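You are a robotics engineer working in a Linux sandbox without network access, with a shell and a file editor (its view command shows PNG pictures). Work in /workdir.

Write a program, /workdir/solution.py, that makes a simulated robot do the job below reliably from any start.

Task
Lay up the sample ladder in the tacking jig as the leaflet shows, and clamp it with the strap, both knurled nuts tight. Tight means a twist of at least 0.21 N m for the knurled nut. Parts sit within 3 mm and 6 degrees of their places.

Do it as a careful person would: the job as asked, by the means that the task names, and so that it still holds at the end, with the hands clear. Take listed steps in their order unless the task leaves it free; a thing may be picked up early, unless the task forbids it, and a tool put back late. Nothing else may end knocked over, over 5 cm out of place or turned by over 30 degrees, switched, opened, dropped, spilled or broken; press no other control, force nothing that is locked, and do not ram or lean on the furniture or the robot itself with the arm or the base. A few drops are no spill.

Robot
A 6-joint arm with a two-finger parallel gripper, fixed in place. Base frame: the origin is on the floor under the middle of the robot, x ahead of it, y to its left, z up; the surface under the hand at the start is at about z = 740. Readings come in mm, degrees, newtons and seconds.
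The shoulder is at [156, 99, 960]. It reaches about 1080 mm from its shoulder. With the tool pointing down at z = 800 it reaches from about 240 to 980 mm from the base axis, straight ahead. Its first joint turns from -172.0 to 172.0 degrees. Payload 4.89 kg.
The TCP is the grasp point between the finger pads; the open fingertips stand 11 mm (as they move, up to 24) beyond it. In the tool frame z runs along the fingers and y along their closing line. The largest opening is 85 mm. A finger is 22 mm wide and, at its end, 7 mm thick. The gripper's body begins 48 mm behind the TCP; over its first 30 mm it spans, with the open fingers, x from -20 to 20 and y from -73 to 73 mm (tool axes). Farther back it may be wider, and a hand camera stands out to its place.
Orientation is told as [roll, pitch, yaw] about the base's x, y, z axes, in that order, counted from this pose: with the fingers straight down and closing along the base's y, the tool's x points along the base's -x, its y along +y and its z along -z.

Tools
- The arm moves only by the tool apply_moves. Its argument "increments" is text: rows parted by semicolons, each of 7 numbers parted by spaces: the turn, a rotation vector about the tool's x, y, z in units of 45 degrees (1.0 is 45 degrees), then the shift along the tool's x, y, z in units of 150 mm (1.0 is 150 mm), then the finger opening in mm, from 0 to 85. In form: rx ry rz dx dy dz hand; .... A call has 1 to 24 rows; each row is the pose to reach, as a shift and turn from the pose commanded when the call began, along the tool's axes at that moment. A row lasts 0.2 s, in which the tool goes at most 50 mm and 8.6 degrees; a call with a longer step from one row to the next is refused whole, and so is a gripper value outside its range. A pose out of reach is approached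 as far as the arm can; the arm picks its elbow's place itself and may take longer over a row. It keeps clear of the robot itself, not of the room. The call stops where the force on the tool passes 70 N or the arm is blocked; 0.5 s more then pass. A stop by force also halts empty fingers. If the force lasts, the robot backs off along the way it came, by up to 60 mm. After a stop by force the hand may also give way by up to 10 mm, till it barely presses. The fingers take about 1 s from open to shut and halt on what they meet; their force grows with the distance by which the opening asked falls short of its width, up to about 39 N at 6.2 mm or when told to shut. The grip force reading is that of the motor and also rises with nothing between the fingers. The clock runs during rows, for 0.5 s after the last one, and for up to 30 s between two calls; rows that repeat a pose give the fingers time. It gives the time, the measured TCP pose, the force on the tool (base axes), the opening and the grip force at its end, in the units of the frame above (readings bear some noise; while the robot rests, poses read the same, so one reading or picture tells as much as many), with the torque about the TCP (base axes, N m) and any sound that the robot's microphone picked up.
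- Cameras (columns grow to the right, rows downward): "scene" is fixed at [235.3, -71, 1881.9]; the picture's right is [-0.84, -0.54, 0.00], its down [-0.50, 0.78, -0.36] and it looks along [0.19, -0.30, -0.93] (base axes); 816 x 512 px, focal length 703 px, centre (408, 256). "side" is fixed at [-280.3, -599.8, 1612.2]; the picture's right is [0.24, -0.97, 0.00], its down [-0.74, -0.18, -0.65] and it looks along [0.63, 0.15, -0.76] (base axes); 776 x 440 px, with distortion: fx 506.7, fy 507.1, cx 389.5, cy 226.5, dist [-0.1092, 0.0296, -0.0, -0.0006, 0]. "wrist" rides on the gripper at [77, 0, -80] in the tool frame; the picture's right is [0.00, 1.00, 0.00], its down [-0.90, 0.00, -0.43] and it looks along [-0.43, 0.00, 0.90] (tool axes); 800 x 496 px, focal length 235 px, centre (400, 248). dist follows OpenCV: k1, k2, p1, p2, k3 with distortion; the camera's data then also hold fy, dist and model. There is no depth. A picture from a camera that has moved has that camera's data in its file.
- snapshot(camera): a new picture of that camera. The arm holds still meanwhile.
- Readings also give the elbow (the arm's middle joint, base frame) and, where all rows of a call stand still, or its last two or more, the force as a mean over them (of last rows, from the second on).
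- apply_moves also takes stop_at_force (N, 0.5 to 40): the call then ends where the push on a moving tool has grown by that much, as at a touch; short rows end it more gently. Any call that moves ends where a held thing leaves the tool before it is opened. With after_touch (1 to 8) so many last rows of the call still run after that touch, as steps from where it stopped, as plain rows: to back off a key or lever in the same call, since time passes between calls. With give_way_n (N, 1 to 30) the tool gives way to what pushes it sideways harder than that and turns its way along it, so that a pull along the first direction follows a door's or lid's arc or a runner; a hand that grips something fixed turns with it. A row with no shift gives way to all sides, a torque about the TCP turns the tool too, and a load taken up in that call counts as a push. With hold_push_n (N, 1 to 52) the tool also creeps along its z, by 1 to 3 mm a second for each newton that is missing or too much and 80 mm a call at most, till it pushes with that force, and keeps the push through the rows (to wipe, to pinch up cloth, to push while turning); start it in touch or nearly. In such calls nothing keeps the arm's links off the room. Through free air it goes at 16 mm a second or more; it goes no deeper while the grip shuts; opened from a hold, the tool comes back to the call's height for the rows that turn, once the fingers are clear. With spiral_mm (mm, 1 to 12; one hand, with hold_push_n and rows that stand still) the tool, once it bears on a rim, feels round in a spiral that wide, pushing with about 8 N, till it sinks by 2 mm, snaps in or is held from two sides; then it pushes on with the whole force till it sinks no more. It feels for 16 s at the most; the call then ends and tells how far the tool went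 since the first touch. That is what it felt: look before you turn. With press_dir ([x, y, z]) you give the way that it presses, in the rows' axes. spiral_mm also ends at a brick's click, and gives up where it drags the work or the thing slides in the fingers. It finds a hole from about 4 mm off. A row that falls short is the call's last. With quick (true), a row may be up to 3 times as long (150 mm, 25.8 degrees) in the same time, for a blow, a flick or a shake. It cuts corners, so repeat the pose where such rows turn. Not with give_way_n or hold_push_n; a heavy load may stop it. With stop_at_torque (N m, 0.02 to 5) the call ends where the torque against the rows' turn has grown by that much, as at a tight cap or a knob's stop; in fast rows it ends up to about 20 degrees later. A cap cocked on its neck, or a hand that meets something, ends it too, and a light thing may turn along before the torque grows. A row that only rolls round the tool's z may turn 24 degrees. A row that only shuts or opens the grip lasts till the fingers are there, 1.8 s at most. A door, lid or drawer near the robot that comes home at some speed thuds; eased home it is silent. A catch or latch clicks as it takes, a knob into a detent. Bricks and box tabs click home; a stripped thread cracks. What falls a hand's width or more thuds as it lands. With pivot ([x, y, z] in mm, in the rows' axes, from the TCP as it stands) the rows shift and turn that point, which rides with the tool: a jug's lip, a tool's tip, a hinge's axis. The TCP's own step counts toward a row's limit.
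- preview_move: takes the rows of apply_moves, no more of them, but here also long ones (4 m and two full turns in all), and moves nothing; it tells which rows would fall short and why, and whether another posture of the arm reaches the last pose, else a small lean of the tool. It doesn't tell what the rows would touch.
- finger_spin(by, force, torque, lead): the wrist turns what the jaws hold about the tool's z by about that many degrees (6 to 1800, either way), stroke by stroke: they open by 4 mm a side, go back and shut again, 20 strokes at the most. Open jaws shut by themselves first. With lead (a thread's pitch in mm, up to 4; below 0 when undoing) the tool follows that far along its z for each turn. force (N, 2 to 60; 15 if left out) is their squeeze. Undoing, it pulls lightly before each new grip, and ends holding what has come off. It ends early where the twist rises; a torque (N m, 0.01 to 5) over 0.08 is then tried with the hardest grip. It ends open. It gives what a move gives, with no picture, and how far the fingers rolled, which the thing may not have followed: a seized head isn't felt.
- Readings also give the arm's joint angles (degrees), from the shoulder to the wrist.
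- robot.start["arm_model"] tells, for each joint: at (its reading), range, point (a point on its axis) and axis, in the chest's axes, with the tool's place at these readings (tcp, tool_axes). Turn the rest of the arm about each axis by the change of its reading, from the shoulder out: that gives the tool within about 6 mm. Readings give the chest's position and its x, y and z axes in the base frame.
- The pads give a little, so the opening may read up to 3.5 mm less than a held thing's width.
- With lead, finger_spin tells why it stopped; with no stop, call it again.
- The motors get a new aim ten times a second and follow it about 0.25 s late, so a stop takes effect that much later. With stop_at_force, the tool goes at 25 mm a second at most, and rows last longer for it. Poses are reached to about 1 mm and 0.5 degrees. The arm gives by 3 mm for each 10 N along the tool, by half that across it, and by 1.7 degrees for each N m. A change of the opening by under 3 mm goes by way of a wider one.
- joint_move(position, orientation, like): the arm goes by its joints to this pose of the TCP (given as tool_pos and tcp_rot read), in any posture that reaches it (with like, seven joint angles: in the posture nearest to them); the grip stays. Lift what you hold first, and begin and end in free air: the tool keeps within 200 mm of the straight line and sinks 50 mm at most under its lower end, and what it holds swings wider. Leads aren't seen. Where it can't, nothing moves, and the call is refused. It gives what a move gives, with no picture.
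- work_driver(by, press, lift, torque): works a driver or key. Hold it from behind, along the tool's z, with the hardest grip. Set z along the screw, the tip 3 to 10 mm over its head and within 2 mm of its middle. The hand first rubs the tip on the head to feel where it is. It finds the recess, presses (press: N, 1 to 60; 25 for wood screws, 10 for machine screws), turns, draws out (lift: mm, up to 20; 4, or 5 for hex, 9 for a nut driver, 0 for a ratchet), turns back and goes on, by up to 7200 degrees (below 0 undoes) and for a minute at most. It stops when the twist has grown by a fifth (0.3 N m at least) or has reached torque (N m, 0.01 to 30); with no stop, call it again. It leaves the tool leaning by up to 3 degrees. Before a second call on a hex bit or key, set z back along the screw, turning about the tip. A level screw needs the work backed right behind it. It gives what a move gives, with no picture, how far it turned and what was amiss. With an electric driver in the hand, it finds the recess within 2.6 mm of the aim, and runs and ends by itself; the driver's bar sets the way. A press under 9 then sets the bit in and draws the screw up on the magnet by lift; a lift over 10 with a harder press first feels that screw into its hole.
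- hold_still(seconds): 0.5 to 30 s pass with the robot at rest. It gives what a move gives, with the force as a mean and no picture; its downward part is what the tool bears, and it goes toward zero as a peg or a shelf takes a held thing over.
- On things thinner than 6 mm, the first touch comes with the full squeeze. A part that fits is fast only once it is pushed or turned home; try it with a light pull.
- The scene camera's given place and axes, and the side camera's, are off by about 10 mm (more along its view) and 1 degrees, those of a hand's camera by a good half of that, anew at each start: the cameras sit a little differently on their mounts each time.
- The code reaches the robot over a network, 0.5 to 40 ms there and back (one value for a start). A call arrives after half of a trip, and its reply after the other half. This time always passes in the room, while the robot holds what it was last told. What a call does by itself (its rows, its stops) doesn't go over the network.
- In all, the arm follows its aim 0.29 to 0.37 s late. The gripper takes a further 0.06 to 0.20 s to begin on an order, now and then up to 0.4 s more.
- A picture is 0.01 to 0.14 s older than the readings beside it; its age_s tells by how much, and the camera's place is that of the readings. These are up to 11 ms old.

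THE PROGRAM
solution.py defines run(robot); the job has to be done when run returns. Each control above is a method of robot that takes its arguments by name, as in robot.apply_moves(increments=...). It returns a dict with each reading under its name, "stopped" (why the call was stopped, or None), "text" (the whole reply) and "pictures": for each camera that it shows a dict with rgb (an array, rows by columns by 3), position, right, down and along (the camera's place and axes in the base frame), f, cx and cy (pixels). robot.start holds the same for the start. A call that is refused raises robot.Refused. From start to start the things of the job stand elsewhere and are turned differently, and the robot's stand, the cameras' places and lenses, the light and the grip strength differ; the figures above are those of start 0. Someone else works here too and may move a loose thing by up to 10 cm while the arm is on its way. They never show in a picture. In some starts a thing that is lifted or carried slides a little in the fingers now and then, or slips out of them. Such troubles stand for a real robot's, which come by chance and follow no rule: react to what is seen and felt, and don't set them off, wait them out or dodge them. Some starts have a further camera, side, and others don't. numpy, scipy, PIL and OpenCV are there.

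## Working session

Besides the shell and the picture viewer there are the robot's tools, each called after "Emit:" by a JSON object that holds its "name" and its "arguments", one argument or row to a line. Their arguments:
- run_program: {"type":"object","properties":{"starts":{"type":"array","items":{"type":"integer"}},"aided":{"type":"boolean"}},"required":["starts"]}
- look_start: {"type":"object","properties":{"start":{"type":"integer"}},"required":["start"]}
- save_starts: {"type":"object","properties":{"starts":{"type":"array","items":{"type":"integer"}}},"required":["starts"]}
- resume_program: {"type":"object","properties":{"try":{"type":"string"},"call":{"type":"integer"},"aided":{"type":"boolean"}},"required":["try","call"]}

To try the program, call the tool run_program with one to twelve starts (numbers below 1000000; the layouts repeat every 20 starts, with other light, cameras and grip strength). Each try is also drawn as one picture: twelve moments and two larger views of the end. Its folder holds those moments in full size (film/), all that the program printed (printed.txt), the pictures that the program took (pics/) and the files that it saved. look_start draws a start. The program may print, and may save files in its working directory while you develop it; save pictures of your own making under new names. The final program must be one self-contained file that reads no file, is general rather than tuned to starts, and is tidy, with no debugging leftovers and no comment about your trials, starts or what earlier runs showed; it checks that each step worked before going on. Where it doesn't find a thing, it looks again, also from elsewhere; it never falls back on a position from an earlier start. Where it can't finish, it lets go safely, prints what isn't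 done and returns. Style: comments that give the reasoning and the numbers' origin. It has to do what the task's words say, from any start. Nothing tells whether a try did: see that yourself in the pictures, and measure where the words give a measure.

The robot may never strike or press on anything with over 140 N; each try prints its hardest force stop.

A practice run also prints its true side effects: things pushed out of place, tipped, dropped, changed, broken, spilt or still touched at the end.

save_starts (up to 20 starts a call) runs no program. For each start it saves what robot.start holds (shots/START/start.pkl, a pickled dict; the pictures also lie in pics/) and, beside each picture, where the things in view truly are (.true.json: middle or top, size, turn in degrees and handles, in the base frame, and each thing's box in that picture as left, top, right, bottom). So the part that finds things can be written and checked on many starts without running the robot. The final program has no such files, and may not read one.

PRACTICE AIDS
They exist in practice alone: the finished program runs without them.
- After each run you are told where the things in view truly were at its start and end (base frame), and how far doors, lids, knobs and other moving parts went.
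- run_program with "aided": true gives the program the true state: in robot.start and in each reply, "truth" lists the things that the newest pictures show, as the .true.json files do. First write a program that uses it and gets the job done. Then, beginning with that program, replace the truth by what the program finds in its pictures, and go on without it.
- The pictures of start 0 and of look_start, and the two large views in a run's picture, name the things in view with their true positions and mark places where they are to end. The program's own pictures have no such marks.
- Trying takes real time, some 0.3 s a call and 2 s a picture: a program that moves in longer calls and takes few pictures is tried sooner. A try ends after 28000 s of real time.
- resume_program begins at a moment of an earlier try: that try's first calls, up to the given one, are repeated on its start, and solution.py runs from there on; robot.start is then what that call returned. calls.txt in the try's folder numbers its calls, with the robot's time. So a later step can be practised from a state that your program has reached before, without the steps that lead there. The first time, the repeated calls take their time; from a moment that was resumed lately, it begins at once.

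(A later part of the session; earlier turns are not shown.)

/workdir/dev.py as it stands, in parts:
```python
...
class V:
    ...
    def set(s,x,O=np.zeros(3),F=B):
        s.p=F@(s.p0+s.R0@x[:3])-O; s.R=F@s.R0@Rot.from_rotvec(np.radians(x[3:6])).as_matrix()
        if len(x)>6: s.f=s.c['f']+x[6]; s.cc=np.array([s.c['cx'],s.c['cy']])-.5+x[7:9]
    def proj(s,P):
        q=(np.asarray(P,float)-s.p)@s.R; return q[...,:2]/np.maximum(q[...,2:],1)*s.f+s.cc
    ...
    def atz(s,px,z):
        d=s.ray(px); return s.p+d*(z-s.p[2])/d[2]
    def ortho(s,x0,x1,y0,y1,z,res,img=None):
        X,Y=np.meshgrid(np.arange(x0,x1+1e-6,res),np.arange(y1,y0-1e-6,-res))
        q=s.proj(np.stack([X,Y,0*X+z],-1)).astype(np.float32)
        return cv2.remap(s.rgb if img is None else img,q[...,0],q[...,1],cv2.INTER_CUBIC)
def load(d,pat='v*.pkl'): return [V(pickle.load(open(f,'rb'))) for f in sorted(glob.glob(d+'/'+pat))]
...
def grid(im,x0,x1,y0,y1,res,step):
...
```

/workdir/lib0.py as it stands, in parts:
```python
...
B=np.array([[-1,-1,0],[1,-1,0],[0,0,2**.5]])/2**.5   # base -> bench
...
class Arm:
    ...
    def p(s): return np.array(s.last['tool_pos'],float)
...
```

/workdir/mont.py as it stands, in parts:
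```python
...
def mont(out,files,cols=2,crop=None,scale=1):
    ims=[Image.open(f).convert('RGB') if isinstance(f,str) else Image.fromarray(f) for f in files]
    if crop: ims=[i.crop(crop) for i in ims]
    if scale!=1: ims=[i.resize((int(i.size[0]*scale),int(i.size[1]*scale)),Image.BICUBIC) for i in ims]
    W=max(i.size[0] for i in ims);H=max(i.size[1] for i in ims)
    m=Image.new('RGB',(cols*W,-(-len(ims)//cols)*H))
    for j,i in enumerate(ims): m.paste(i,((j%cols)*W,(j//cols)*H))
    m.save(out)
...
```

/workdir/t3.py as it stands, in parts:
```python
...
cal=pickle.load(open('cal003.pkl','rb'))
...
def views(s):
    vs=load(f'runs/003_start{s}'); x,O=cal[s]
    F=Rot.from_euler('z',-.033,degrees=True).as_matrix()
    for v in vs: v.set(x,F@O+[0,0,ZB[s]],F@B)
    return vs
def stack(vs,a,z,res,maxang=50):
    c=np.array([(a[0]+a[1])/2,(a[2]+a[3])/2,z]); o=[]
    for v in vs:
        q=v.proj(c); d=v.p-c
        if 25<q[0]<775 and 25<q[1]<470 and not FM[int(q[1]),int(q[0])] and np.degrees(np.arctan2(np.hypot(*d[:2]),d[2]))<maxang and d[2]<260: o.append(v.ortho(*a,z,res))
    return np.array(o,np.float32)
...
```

View /workdir/pics/a.png

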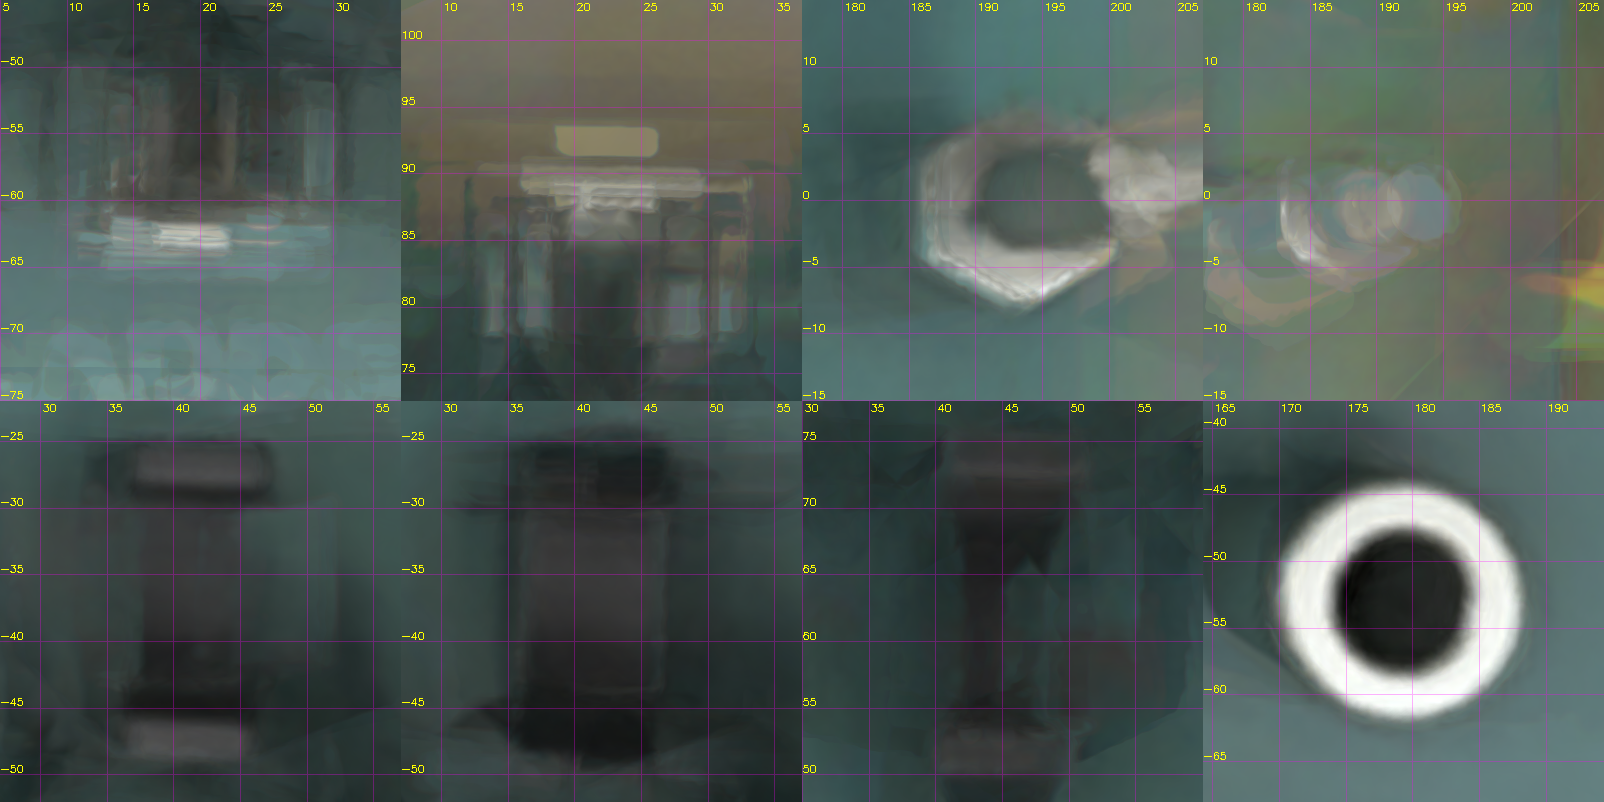

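```bash
cd /workdir; cat > t4.py <<'E'
from t3 import *
vs=views(0)+views(4)
ims=[]
L=[((20,-60),786),((59,-62),786),((98,-66),786),((135,-85),786),((22,88),786),((67,86),786),((112,82),786),((159,90),786),((194,0),780),((-194,0),780),((42,-37),776),((122,-44),776)]
for c,z in L:
    a=(c[0]-15,c[0]+15,c[1]-15,c[1]+15)
    ims.append(grid(np.median(stack(vs,a,z,.075),0).astype(np.uint8),*a,.075,5))
mont('pics/a.png',ims,4)
def elev(v,c,z0,z1,res,w=15):
    d=np.array(c)-v.p[:2]; d/=np.linalg.norm(d); t=np.array([d[1],-d[0]])
    X,Z=np.meshgrid(np.arange(-w,w+1e-6,res),np.arange(z1,z0-1e-6,-res))
    q=v.proj(np.stack([c[0]+X*t[0],c[1]+X*t[1],Z],-1)).astype(np.float32)
    print(np.degrees(np.arctan2(v.p[2]-(z0+z1)/2,np.linalg.norm(np.array(c)-v.p[:2]))))
    return grid(cv2.remap(v.rgb,q[...,0],q[...,1],cv2.INTER_CUBIC),-w,w,z0,z1,res,5)
mont('pics/b.png',[elev(vs[i],c,745,820,.1) for i,c in((2,(194,0)),(3,(-194,0)),(4,(194,0)),(8,(-194,0)),(12,(-194,0)))],5)
E
python3 t4.py
```

```text
26.131839740081208
25.615966710893353
51.514037658195186
49.45019198445273
23.640166200335294
```

View /workdir/pics/a.png

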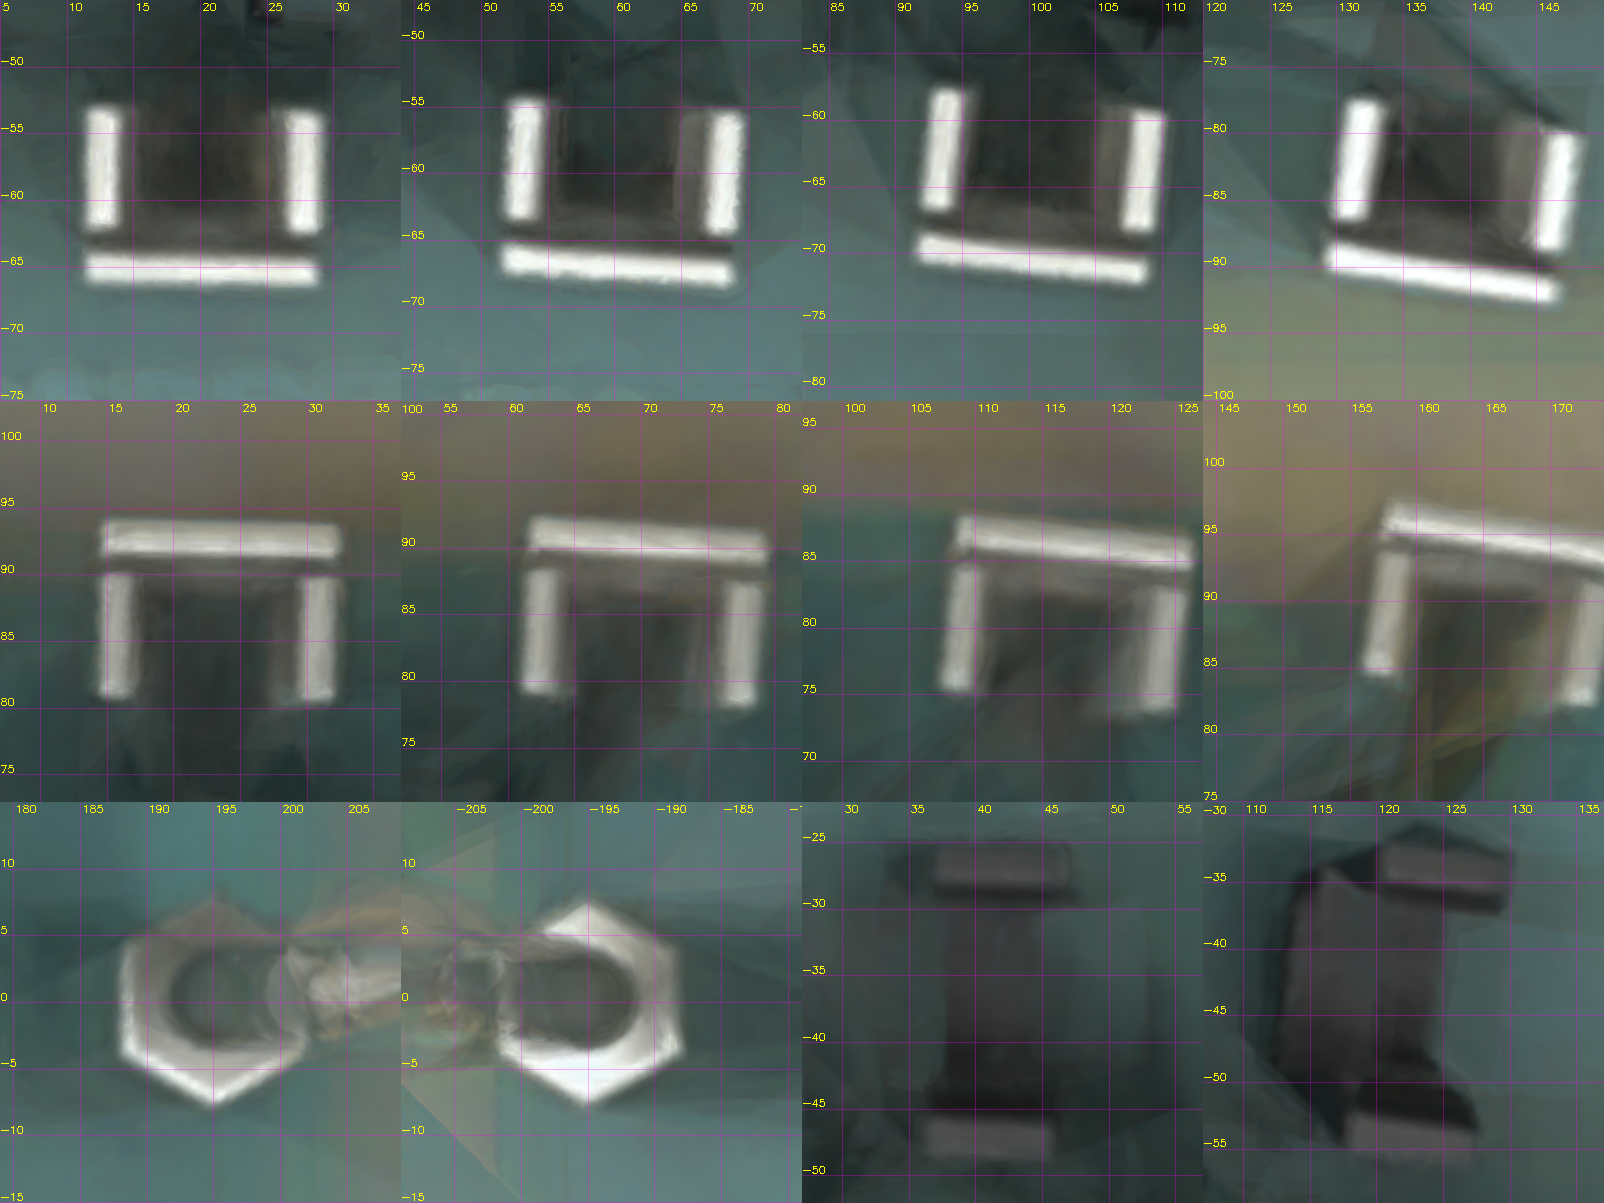

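View /workdir/pics/b.png

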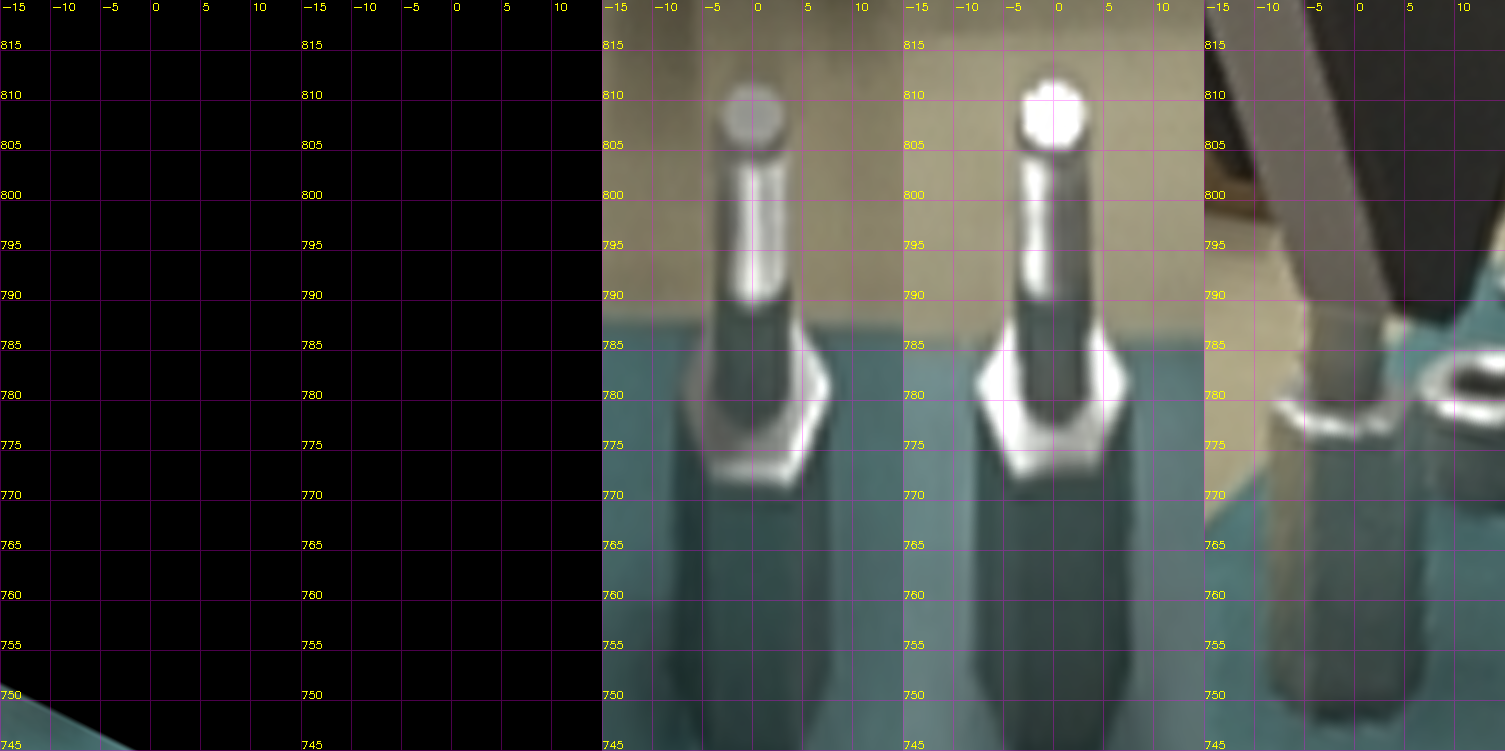

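```bash
cd /workdir; cat > t5.py <<'E'
from t3 import *
vs=views(0)
a=(200,460,-170,270);b=(-480,-220,-200,240)
mont('pics/a.png',[grid(vs[14].ortho(*a,764,.45),*a,.45,20),grid(vs[15].ortho(*a,748,.45),*a,.45,20),grid(np.vstack([vs[18].ortho(*b,758,.45)[:500],vs[19].ortho(*b,758,.45)[500:]]),*b,.45,20)],3)
v2=load('runs/002_start0','board.pkl')+load('runs/002_start0','rack.pkl'); x,O=cal[0]
for v in v2: v.set(x,O+[0,0,.25])
ims=[]
v=v2[0]
def loc(P): return B@np.array(P)-O
print(loc([798,-114,763]),loc([759,-153,0]),loc([723,-189,0]),loc([370,-650,0]),[loc([*p,0]) for p in[(126,-508),(146,-532),(172,-549),(194,-571),(214,-595),(236,-617),(256,-641),(282,-659)]])
def elev(v,c,z0,z1,res,w=15):
    d=np.array(c)-v.p[:2]; d/=np.linalg.norm(d); t=np.array([d[1],-d[0]])
    X,Z=np.meshgrid(np.arange(-w,w+1e-6,res),np.arange(z1,z0-1e-6,-res))
    q=v.proj(np.stack([c[0]+X*t[0],c[1]+X*t[1],Z],-1)).astype(np.float32)
    return grid(cv2.remap(v.rgb,q[...,0],q[...,1],cv2.INTER_CUBIC),-w,w,z0,z1,res,5)
n=v.atz((611,295),752); a=(n[0]-14,n[0]+14,n[1]-14,n[1]+14)
for z in range(748,760):
    m=stack(vs,a,z,.25).mean(0)[...,0]; m=cv2.GaussianBlur(m,(0,0),1); print(z,np.mean(np.square(np.gradient(m))),end='; ')
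v6=views(6)
for vv,c,z in [(v,v.atz((493,211),761),761),(v,v.atz((420,211),761),761),(v,n,752),(vs[19],(-403,-155),768),(v6[15],B@[455,-712,0]-cal[6][1],748)]:
    w=20 if vv is not v6[15] else 30
    a=(c[0]-w,c[0]+w,c[1]-w,c[1]+w); ims.append(grid(vv.ortho(*a,z,w/220),*a,w/220,5))
ims.append(elev(v,loc([513,-567,0])[:2],735,795,60/440,30))
mont('pics/b.png',ims,3)
E
python3 t5.py
```

```text
[-404.39   39.66  763.  ] [-349.23   39.66    0.  ] [-298.32   39.66    0.  ] [277.26 116.02   0.  ] [array([ 349.39, -156.92,    0.  ]), array([ 352.22, -125.81,    0.  ]), array([345.85, -95.4 ,   0.  ]), array([345.85, -64.29,   0.  ]), array([348.68, -33.18,   0.  ]), array([348.68,  -2.06,   0.  ]), array([351.51,  29.05,   0.  ]), array([345.85,  60.16,   0.  ])]
748 4.6856565; 749 5.2554936; 750 5.6991634; 751 6.4164405; 752 8.002158; 753 9.966445; 754 11.856097; 755 11.118997; 756 8.549655; 757 6.736389; 758 5.44208; 759 4.519159; 
```

View /workdir/pics/a.png

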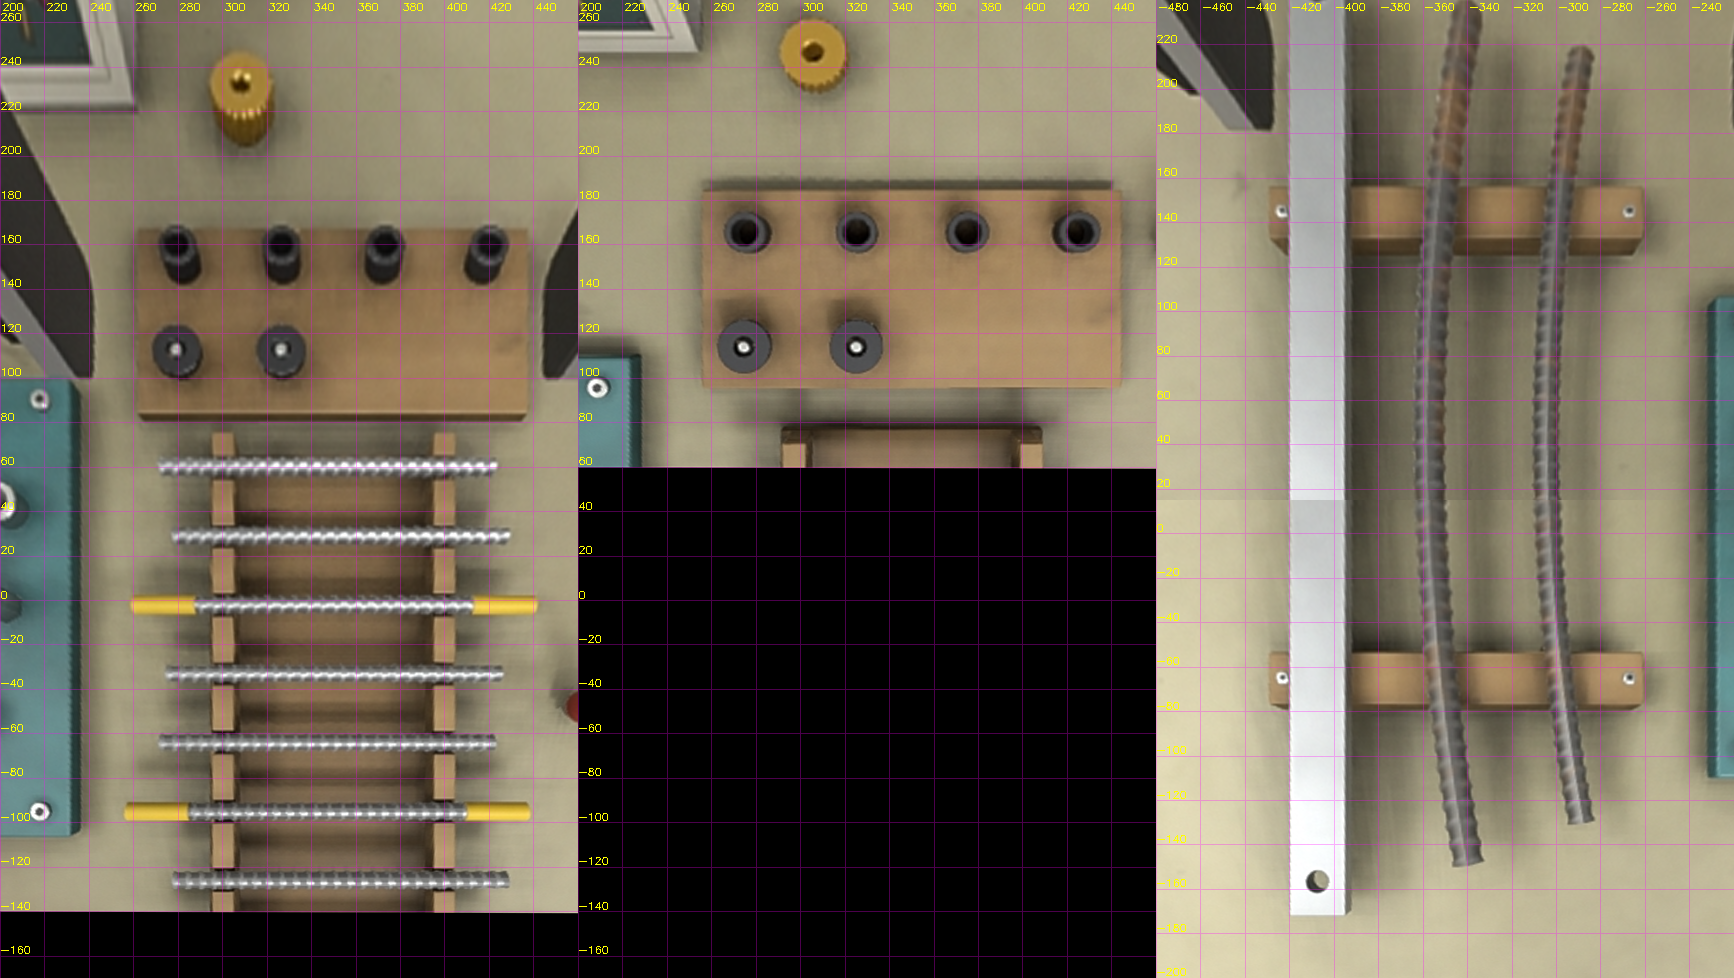

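View /workdir/pics/b.png

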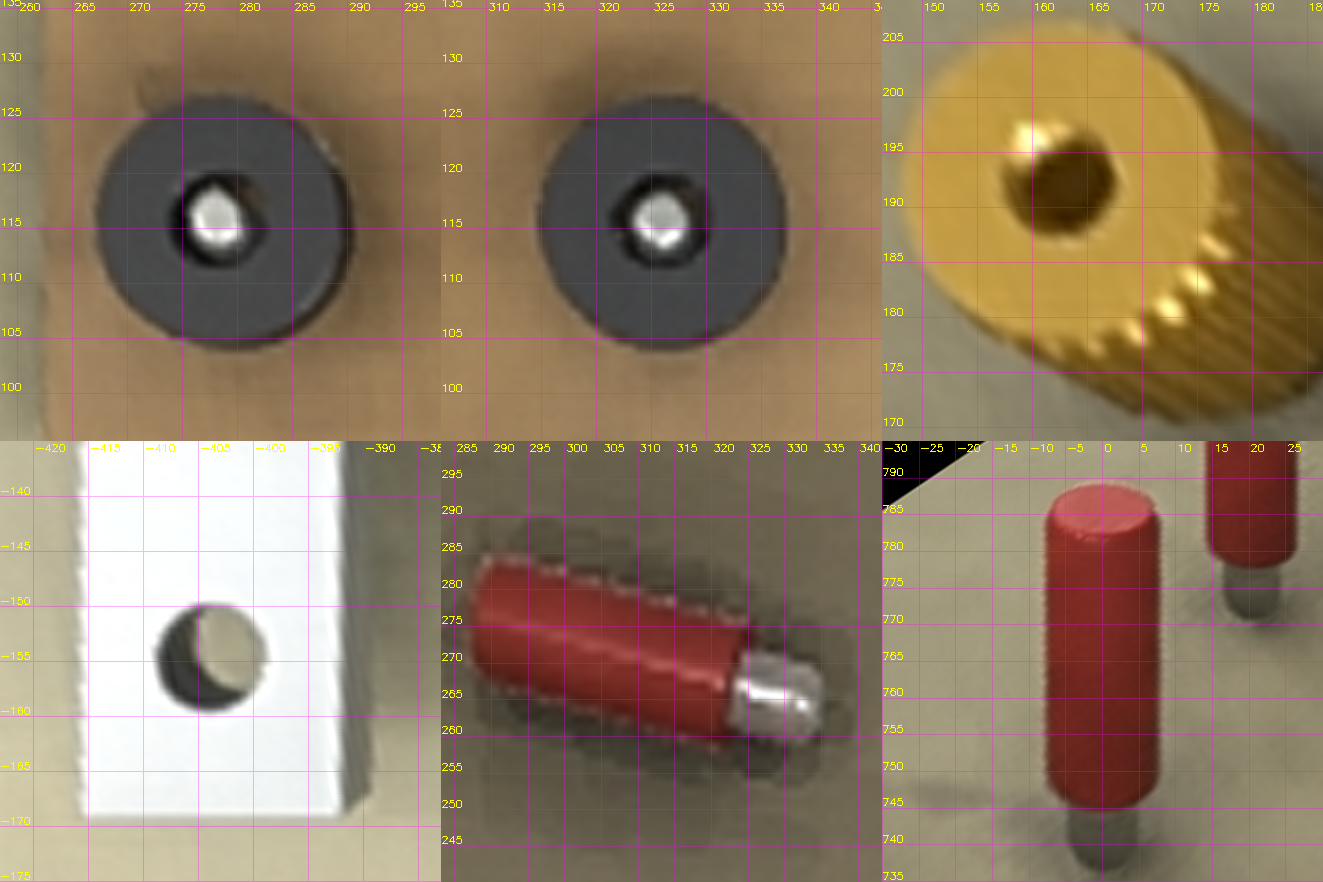

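```bash
cd /workdir; python3 -c "
import pickle,glob,collections
for f in ['v01','v15','v16','v18','scene']:
    c=pickle.load(open(f'runs/003_start0/{f}.pkl','rb'))
    print(f,collections.Counter(t['name'] for t in c['truth'] or []))
seen=set()
for f in glob.glob('runs/00?_start0/*.pkl'):
    c=pickle.load(open(f,'rb'))
    for t in c['truth'] or []:
        k=(t['name'],str(t.get('centre')))
        if k not in seen and not any(w in t['name'] for w in ('curved','cross bar','end bar','stop pin')): seen.add(k); print(t)
"
```

```text
v01 Counter({'short cross bar': 6, 'stop pin': 4, 'long end bar': 2, 'thick curved bar': 1, 'thin curved bar': 1, 'hold-down strap': 1, 'clamp washer': 1})
v15 Counter({'short cross bar': 6, 'stop pin': 4, 'long end bar': 2, 'thick curved bar': 1, 'thin curved bar': 1, 'hold-down strap': 1, 'clamp washer': 1})
v16 Counter({'short cross bar': 6, 'stop pin': 4, 'long end bar': 2, 'thick curved bar': 1, 'thin curved bar': 1, 'hold-down strap': 1, 'clamp washer': 1})
v18 Counter({'short cross bar': 6, 'stop pin': 4, 'long end bar': 2, 'thick curved bar': 1, 'thin curved bar': 1, 'hold-down strap': 1, 'clamp washer': 1})
scene Counter({'short cross bar': 6, 'stop pin': 4, 'long end bar': 2, 'thick curved bar': 1, 'thin curved bar': 1, 'hold-down strap': 1, 'clamp washer': 1})
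{'name': 'hold-down strap', 'centre': [798.0, -114.0, 763.0], 'size': [420.0, 24.0, 10.0], 'yaw': -45.0, 'tilt': 0, 'foot_top_z': [758.0, 768.0]}
{'name': 'clamp washer', 'centre': [370.0, -650.0, 759.0], 'size': [23.0, 23.0, 4.0], 'yaw': -135.0, 'tilt': 0, 'foot_top_z': [757.0, 761.0]}
```

```bash
cd /workdir; cat > lib1.py <<'E'
import numpy as np, cv2, pickle, time
from scipy.spatial.transform import Rotation as Rot
np.set_printoptions(suppress=True,precision=2,linewidth=200)
LOG=None
def log(*a):
    global LOG
    if LOG is None: LOG=open('log.txt','w')
    print(*a,file=LOG,flush=True)
R0=np.diag([-1.,1,-1])
F=Rot.from_euler('z',135-.033,degrees=True).as_matrix(); O=np.array([-80.05,605.05,0])
def ori(yaw,pitch=0,roll=0): return Rot.from_euler('xyz',[roll,pitch,yaw],degrees=True).as_matrix()@R0
def ang(R): return Rot.from_matrix(R@R0).as_euler('xyz',degrees=True)
class Arm:
    def __init__(s,robot):
        s.r=robot; s.last=robot.start; s.g=min(85,s.last['grip_width']); s.sync(); s.n=0
    def sync(s): s.cp=s.p.copy(); s.cR=s.R.copy()
    @property
    def p(s): return F@np.array(s.last['tool_pos'],float)-O
    @property
    def R(s): return F@Rot.from_euler('xyz',s.last['tcp_rot'],degrees=True).as_matrix()@R0
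    def call(s,name,**kw):
        s.last=r=getattr(s.r,name)(**kw); s.n+=1
        extra=[l for l in r['text'].split('\n') if l.split(':')[0] not in('time_s','tool_pos','tcp_rot','ft_force','mean force','moment','grip_width','gripper_force','joint angles','elbow','chest position','chest axes',"joints allow a turn about the tool's z of")]
        log(s.n,name,{k:v for k,v in kw.items() if k!='increments'},'t',r['time_s'],s.p,ang(s.R).round(1),'F',(F@r.get('mean force',r['ft_force'])).round(1),'M',F@r['moment'],'g',r['grip_width'],r['gripper_force'],r['stopped'] or '',extra or '')
        return r
    def rows(s,rs,**kw):
        return s.call('apply_moves',increments=';'.join(' '.join('%.6f'%x for x in [*(np.array(w)/45),*(np.array(d)/150),g]) for w,d,g in rs),**kw)
    def move(s,p=None,R=None,g=None,step=45,astep=8,hold=0,**kw):
        p=s.cp if p is None else np.array(p,float); R=s.cR if R is None else R
        if g is not None: s.g=g
        while True:
            d=s.cR.T@(p-s.cp); w=np.degrees(Rot.from_matrix(s.cR.T@R).as_rotvec())
            n=max(1,int(np.ceil(max(np.linalg.norm(d)/step,np.linalg.norm(w)/astep))))
            m=min(n,24-hold)
            fs=[(i+1)/n for i in range(m)]
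            if m==n: fs+=[1]*hold
            s.rows([(w*f,d*f,s.g) for f in fs],**kw)
            s.cp=s.cp+s.cR@d*fs[-1]; s.cR=s.cR@Rot.from_rotvec(np.radians(w*fs[-1])).as_matrix()
            if s.last['stopped'] or 'hold_push_n' in kw or 'give_way_n' in kw: s.sync(); return False
            if m==n: return True
    def fine(s,p,R=None,**kw):
        p=np.array(p,float); s.move(p,R,**kw); R=s.cR
        for k in range(3):
            e=p-s.p; w=np.degrees(Rot.from_matrix(R@s.R.T).as_rotvec())
            if abs(e).max()<.6 and abs(w).max()<.3: break
            e[abs(e)<.6]=0; w[abs(w)<.3]=0
            s.move(s.cp+e,Rot.from_rotvec(w,degrees=True).as_matrix()@s.cR); s.cp=p; s.cR=R
    def grip(s,g,n=1): s.g=g; s.rows([((0,0,0),(0,0,0),g)]*n)
    def truth(s,name):
        return [((F@t['centre']-O).round(1),t['yaw']+135,t['tilt']) for t in s.last.get('truth',[]) if name in t['name']]
    def snap(s,name,cam='wrist'):
        r=s.r.snapshot(camera=cam); c=r['pictures'][cam]; s.n+=1
        c=dict(c); c['tool_pos']=s.last['tool_pos']; c['tcp_rot']=s.last['tcp_rot']; c['truth']=r.get('truth'); c['grip']=s.last['grip_width']
        pickle.dump(c,open(name+'.pkl','wb')); cv2.imwrite(name+'.png',c['rgb'][...,::-1])
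        return c
E
cat > e3.py <<'E'
def run(robot):
    a=Arm(robot)
    a.move([0,0,900],ori(90))
    for k in range(12): a.move([.2*k,0,900],ori(90+.1*k))
    for k in range(12): a.move([0,.2*k,900],ori(90,.1*k))
    log(a.truth('pin'))
    BU=[(197.1,45.27),(-197.1,45.27),(-179.3,-53.07),(179.3,-53.07)]
    for i,((p,_,_),b) in enumerate(zip(a.truth('pin'),BU)):
        log('== pin',i)
        a.move([p[0],p[1],860],ori(90),45); a.fine([p[0],p[1],820]); a.snap(f'pin{i}a')
        a.move([p[0],p[1],790],step=10); a.grip(0); a.move([p[0],p[1],875],step=20,hold=2); a.snap(f'pin{i}b')
        a.move([*b,875]); a.fine([*b,817],step=15); a.snap(f'pin{i}c'); log(a.truth('pin')[i])
        if i==3: a.move(a.cp+[2,1,0])
        a.move(a.cp+[0,0,-19],step=2,stop_at_force=6)
        if a.p[2]>804: a.move(hold=2,hold_push_n=10,spiral_mm=4)
        a.grip(30); a.move(a.cp+[0,0,70],step=20); a.snap(f'pin{i}d'); log(a.truth('pin')[i])
    for nm,r,Rr,z,zt in(('thick',7,1050,765,765),('thin',6,950,764,766)):
        log('==',nm)
        p=a.truth(nm)[0][0]; x=p[0]-((30.8/2-7) if r==7 else (27.2/2-6))
        a.move([x,p[1],870],ori(90),34); a.fine([x,p[1],810]); a.move([x,p[1],z+24-9],step=10); a.grip(0)
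        a.move(a.cp+[0,0,30],step=10,hold=3); a.move(a.cp+[0,0,60],step=20); a.snap(nm+'b'); log(a.truth(nm))
        a.move([0,Rr-986,a.cp[2]],ori(0),step=30,astep=6); a.fine([0,Rr-986,zt+15+46]); a.snap(nm+'c'); log(a.truth(nm))
        a.move([0,Rr-986,zt+15-4],step=3,stop_at_force=8); a.grip(26); a.move(a.cp+[0,0,80],step=20); a.snap(nm+'d'); log(a.truth(nm))
    S=[t[0] for t in a.truth('short')]+[t[0] for t in a.truth('long end')]
    for i,(p,th) in enumerate(zip(S,[-6.25,-3.75,-1.25,1.25,3.75,6.25,-8.75,8.75])):
        log('== bar',i)
        a.move([p[0],p[1],860],ori(0),26); a.fine([p[0],p[1],805]); a.move([p[0],p[1],764+18],step=10); a.grip(0)
        a.move([p[0],p[1],850],step=20); 
        c=[1000*np.sin(np.radians(th)),1000*np.cos(np.radians(th))-986]
        a.move([*c,850],ori(90-th)); a.fine([*c,812],step=15)
        if i in(0,7): a.snap(f'bar{i}c')
        a.move([*c,790],step=3,stop_at_force=4); a.grip(20); a.move(a.cp+[0,0,60],step=20)
    a.snap('bars'); a.move(); log(a.truth('bar'))
    log('== strap')
    p=a.truth('strap')[0][0]; p[1]=40.2
    a.move([p[0],p[1],870],ori(90),45); a.fine([p[0],p[1],805]); a.move([p[0],p[1],763+19],step=10); a.grip(0)
    a.move(a.cp+[0,0,30],step=10,hold=3); a.move(a.cp+[0,0,50],step=20); a.snap('strapb'); log(a.truth('strap'))
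    a.move([0,0,a.cp[2]],ori(0),step=30,astep=6); a.fine([0,0,835]); a.snap('strapc'); a.snap('strapc_s','scene'); log(a.truth('strap'))
    a.move([0,0,800],step=2,stop_at_force=8)
    if a.p[2]>808: a.move(hold=2,hold_push_n=10,spiral_mm=4)
    a.grip(40); a.move(a.cp+[0,0,70],step=20); a.snap('strapd'); log(a.truth('strap'))
    for i,(w,x) in enumerate((((277.9,115.7),-195),((326,115.7),195))):
        log('== washer')
        a.move([*w,870],ori(0),40); a.fine([*w,795]); a.move([*w,757+23-1.5],step=10); a.grip(0); a.move([*w,860],step=20)
        a.move([x,0,860],ori(90)); a.fine([x,0,832],step=10); a.snap(f'w{i}c')
        a.move([x,0,808],step=2,stop_at_force=3)
        if a.p[2]>820: a.move(hold=2,hold_push_n=4,spiral_mm=3)
        a.snap(f'w{i}d'); a.grip(36); a.move(a.cp+[0,0,50],step=20); a.snap(f'w{i}e')
    for i,(w,x) in enumerate((((165.1,191.1),-195),((307.5,245),195))):
        log('== nut')
        a.move([*w,870],ori(90),48); a.fine([*w,795]); a.snap(f'n{i}a'); a.move([*w,740+23+3],step=10); a.grip(0); a.move([*w,860],step=20)
        a.move([x,0,860],ori(90)); a.fine([x,0,837],step=10); a.snap(f'n{i}c')
        a.move([x,0,825],step=1,stop_at_force=4); a.snap(f'n{i}d')
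        for k in range(4):
            r=a.call('finger_spin',by=1800,lead=1.25,torque=.35,force=15); a.sync()
            if r['stopped']: break
        a.g=45; a.grip(45); a.snap(f'n{i}e');  a.move(a.cp+[0,0,50],step=20)
    a.move([0,40,900],ori(90),85); a.snap('end')
E
cat lib1.py e3.py > solution.py
```

```text
(no output)
```

Emit:
{"name": "run_program", "arguments": {
  "starts": [0],
  "aided": true
}}

```text
start 0: the program ran to its end; ended at 907 s after 349 calls; force stops 0; side effects: none; picture: runs/004_start0/film.png
truly, at the start (base frame, mm): thick curved bar middle [759.0, -153.0, 765.0], turned -45.0 degrees; thin curved bar middle [723.0, -189.0, 764.0], turned -45.0 degrees; long end bar middle [172.0, -549.0, 764.0], turned -135.0 degrees; short cross bar middle [126.0, -508.0, 764.0], turned -135.0 degrees; short cross bar middle [146.0, -532.0, 764.0], turned -135.0 degrees; short cross bar middle [194.0, -571.0, 764.0], turned -135.0 degrees; short cross bar middle [214.0, -595.0, 764.0], turned -135.0 degrees; short cross bar middle [256.0, -641.0, 764.0], turned -135.0 degrees; short cross bar middle [282.0, -659.0, 764.0], turned -135.0 degrees; long end bar middle [236.0, -617.0, 764.0], turned -135.0 degrees; stop pin middle [263.0, -815.0, 763.0], turned -82.0 degrees; stop pin middle [576.0, -566.0, 763.0], turned -11.0 degrees; stop pin middle [513.0, -567.0, 763.0], turned 21.0 degrees; stop pin middle [119.0, -669.0, 763.0], turned 140.0 degrees; hold-down strap middle [798.0, -114.0, 763.0], turned -45.0 degrees; clamp washer middle [370.0, -650.0, 759.0], turned -135.0 degrees
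truly, at the end (base frame, mm): thick curved bar middle [525.0, -409.0, 771.0], turned -135.0 degrees; thin curved bar middle [455.0, -339.0, 772.0], turned -135.0 degrees; long end bar middle [594.0, -265.0, 782.0], turned -36.0 degrees; short cross bar middle [568.0, -300.0, 782.0], turned -39.0 degrees; short cross bar middle [539.0, -332.0, 782.0], turned -41.0 degrees; short cross bar middle [509.0, -365.0, 782.0], turned -44.0 degrees; short cross bar middle [479.0, -396.0, 782.0], turned -46.0 degrees; short cross bar middle [448.0, -426.0, 782.0], turned -49.0 degrees; short cross bar middle [413.0, -453.0, 782.0], turned -51.0 degrees; long end bar middle [379.0, -481.0, 782.0], turned -53.0 degrees; stop pin middle [378.0, -543.0, 776.0], turned -82.0 degrees; stop pin middle [740.0, -455.0, 748.0], turned 135.0 degrees; stop pin middle [513.0, -567.0, 763.0], turned 14.0 degrees; stop pin middle [320.0, -461.0, 776.0], turned 140.0 degrees; hold-down strap middle [484.0, -370.0, 797.0], turned -135.0 degrees; clamp washer middle [622.0, -232.0, 796.0], turned -34.0 degrees
```

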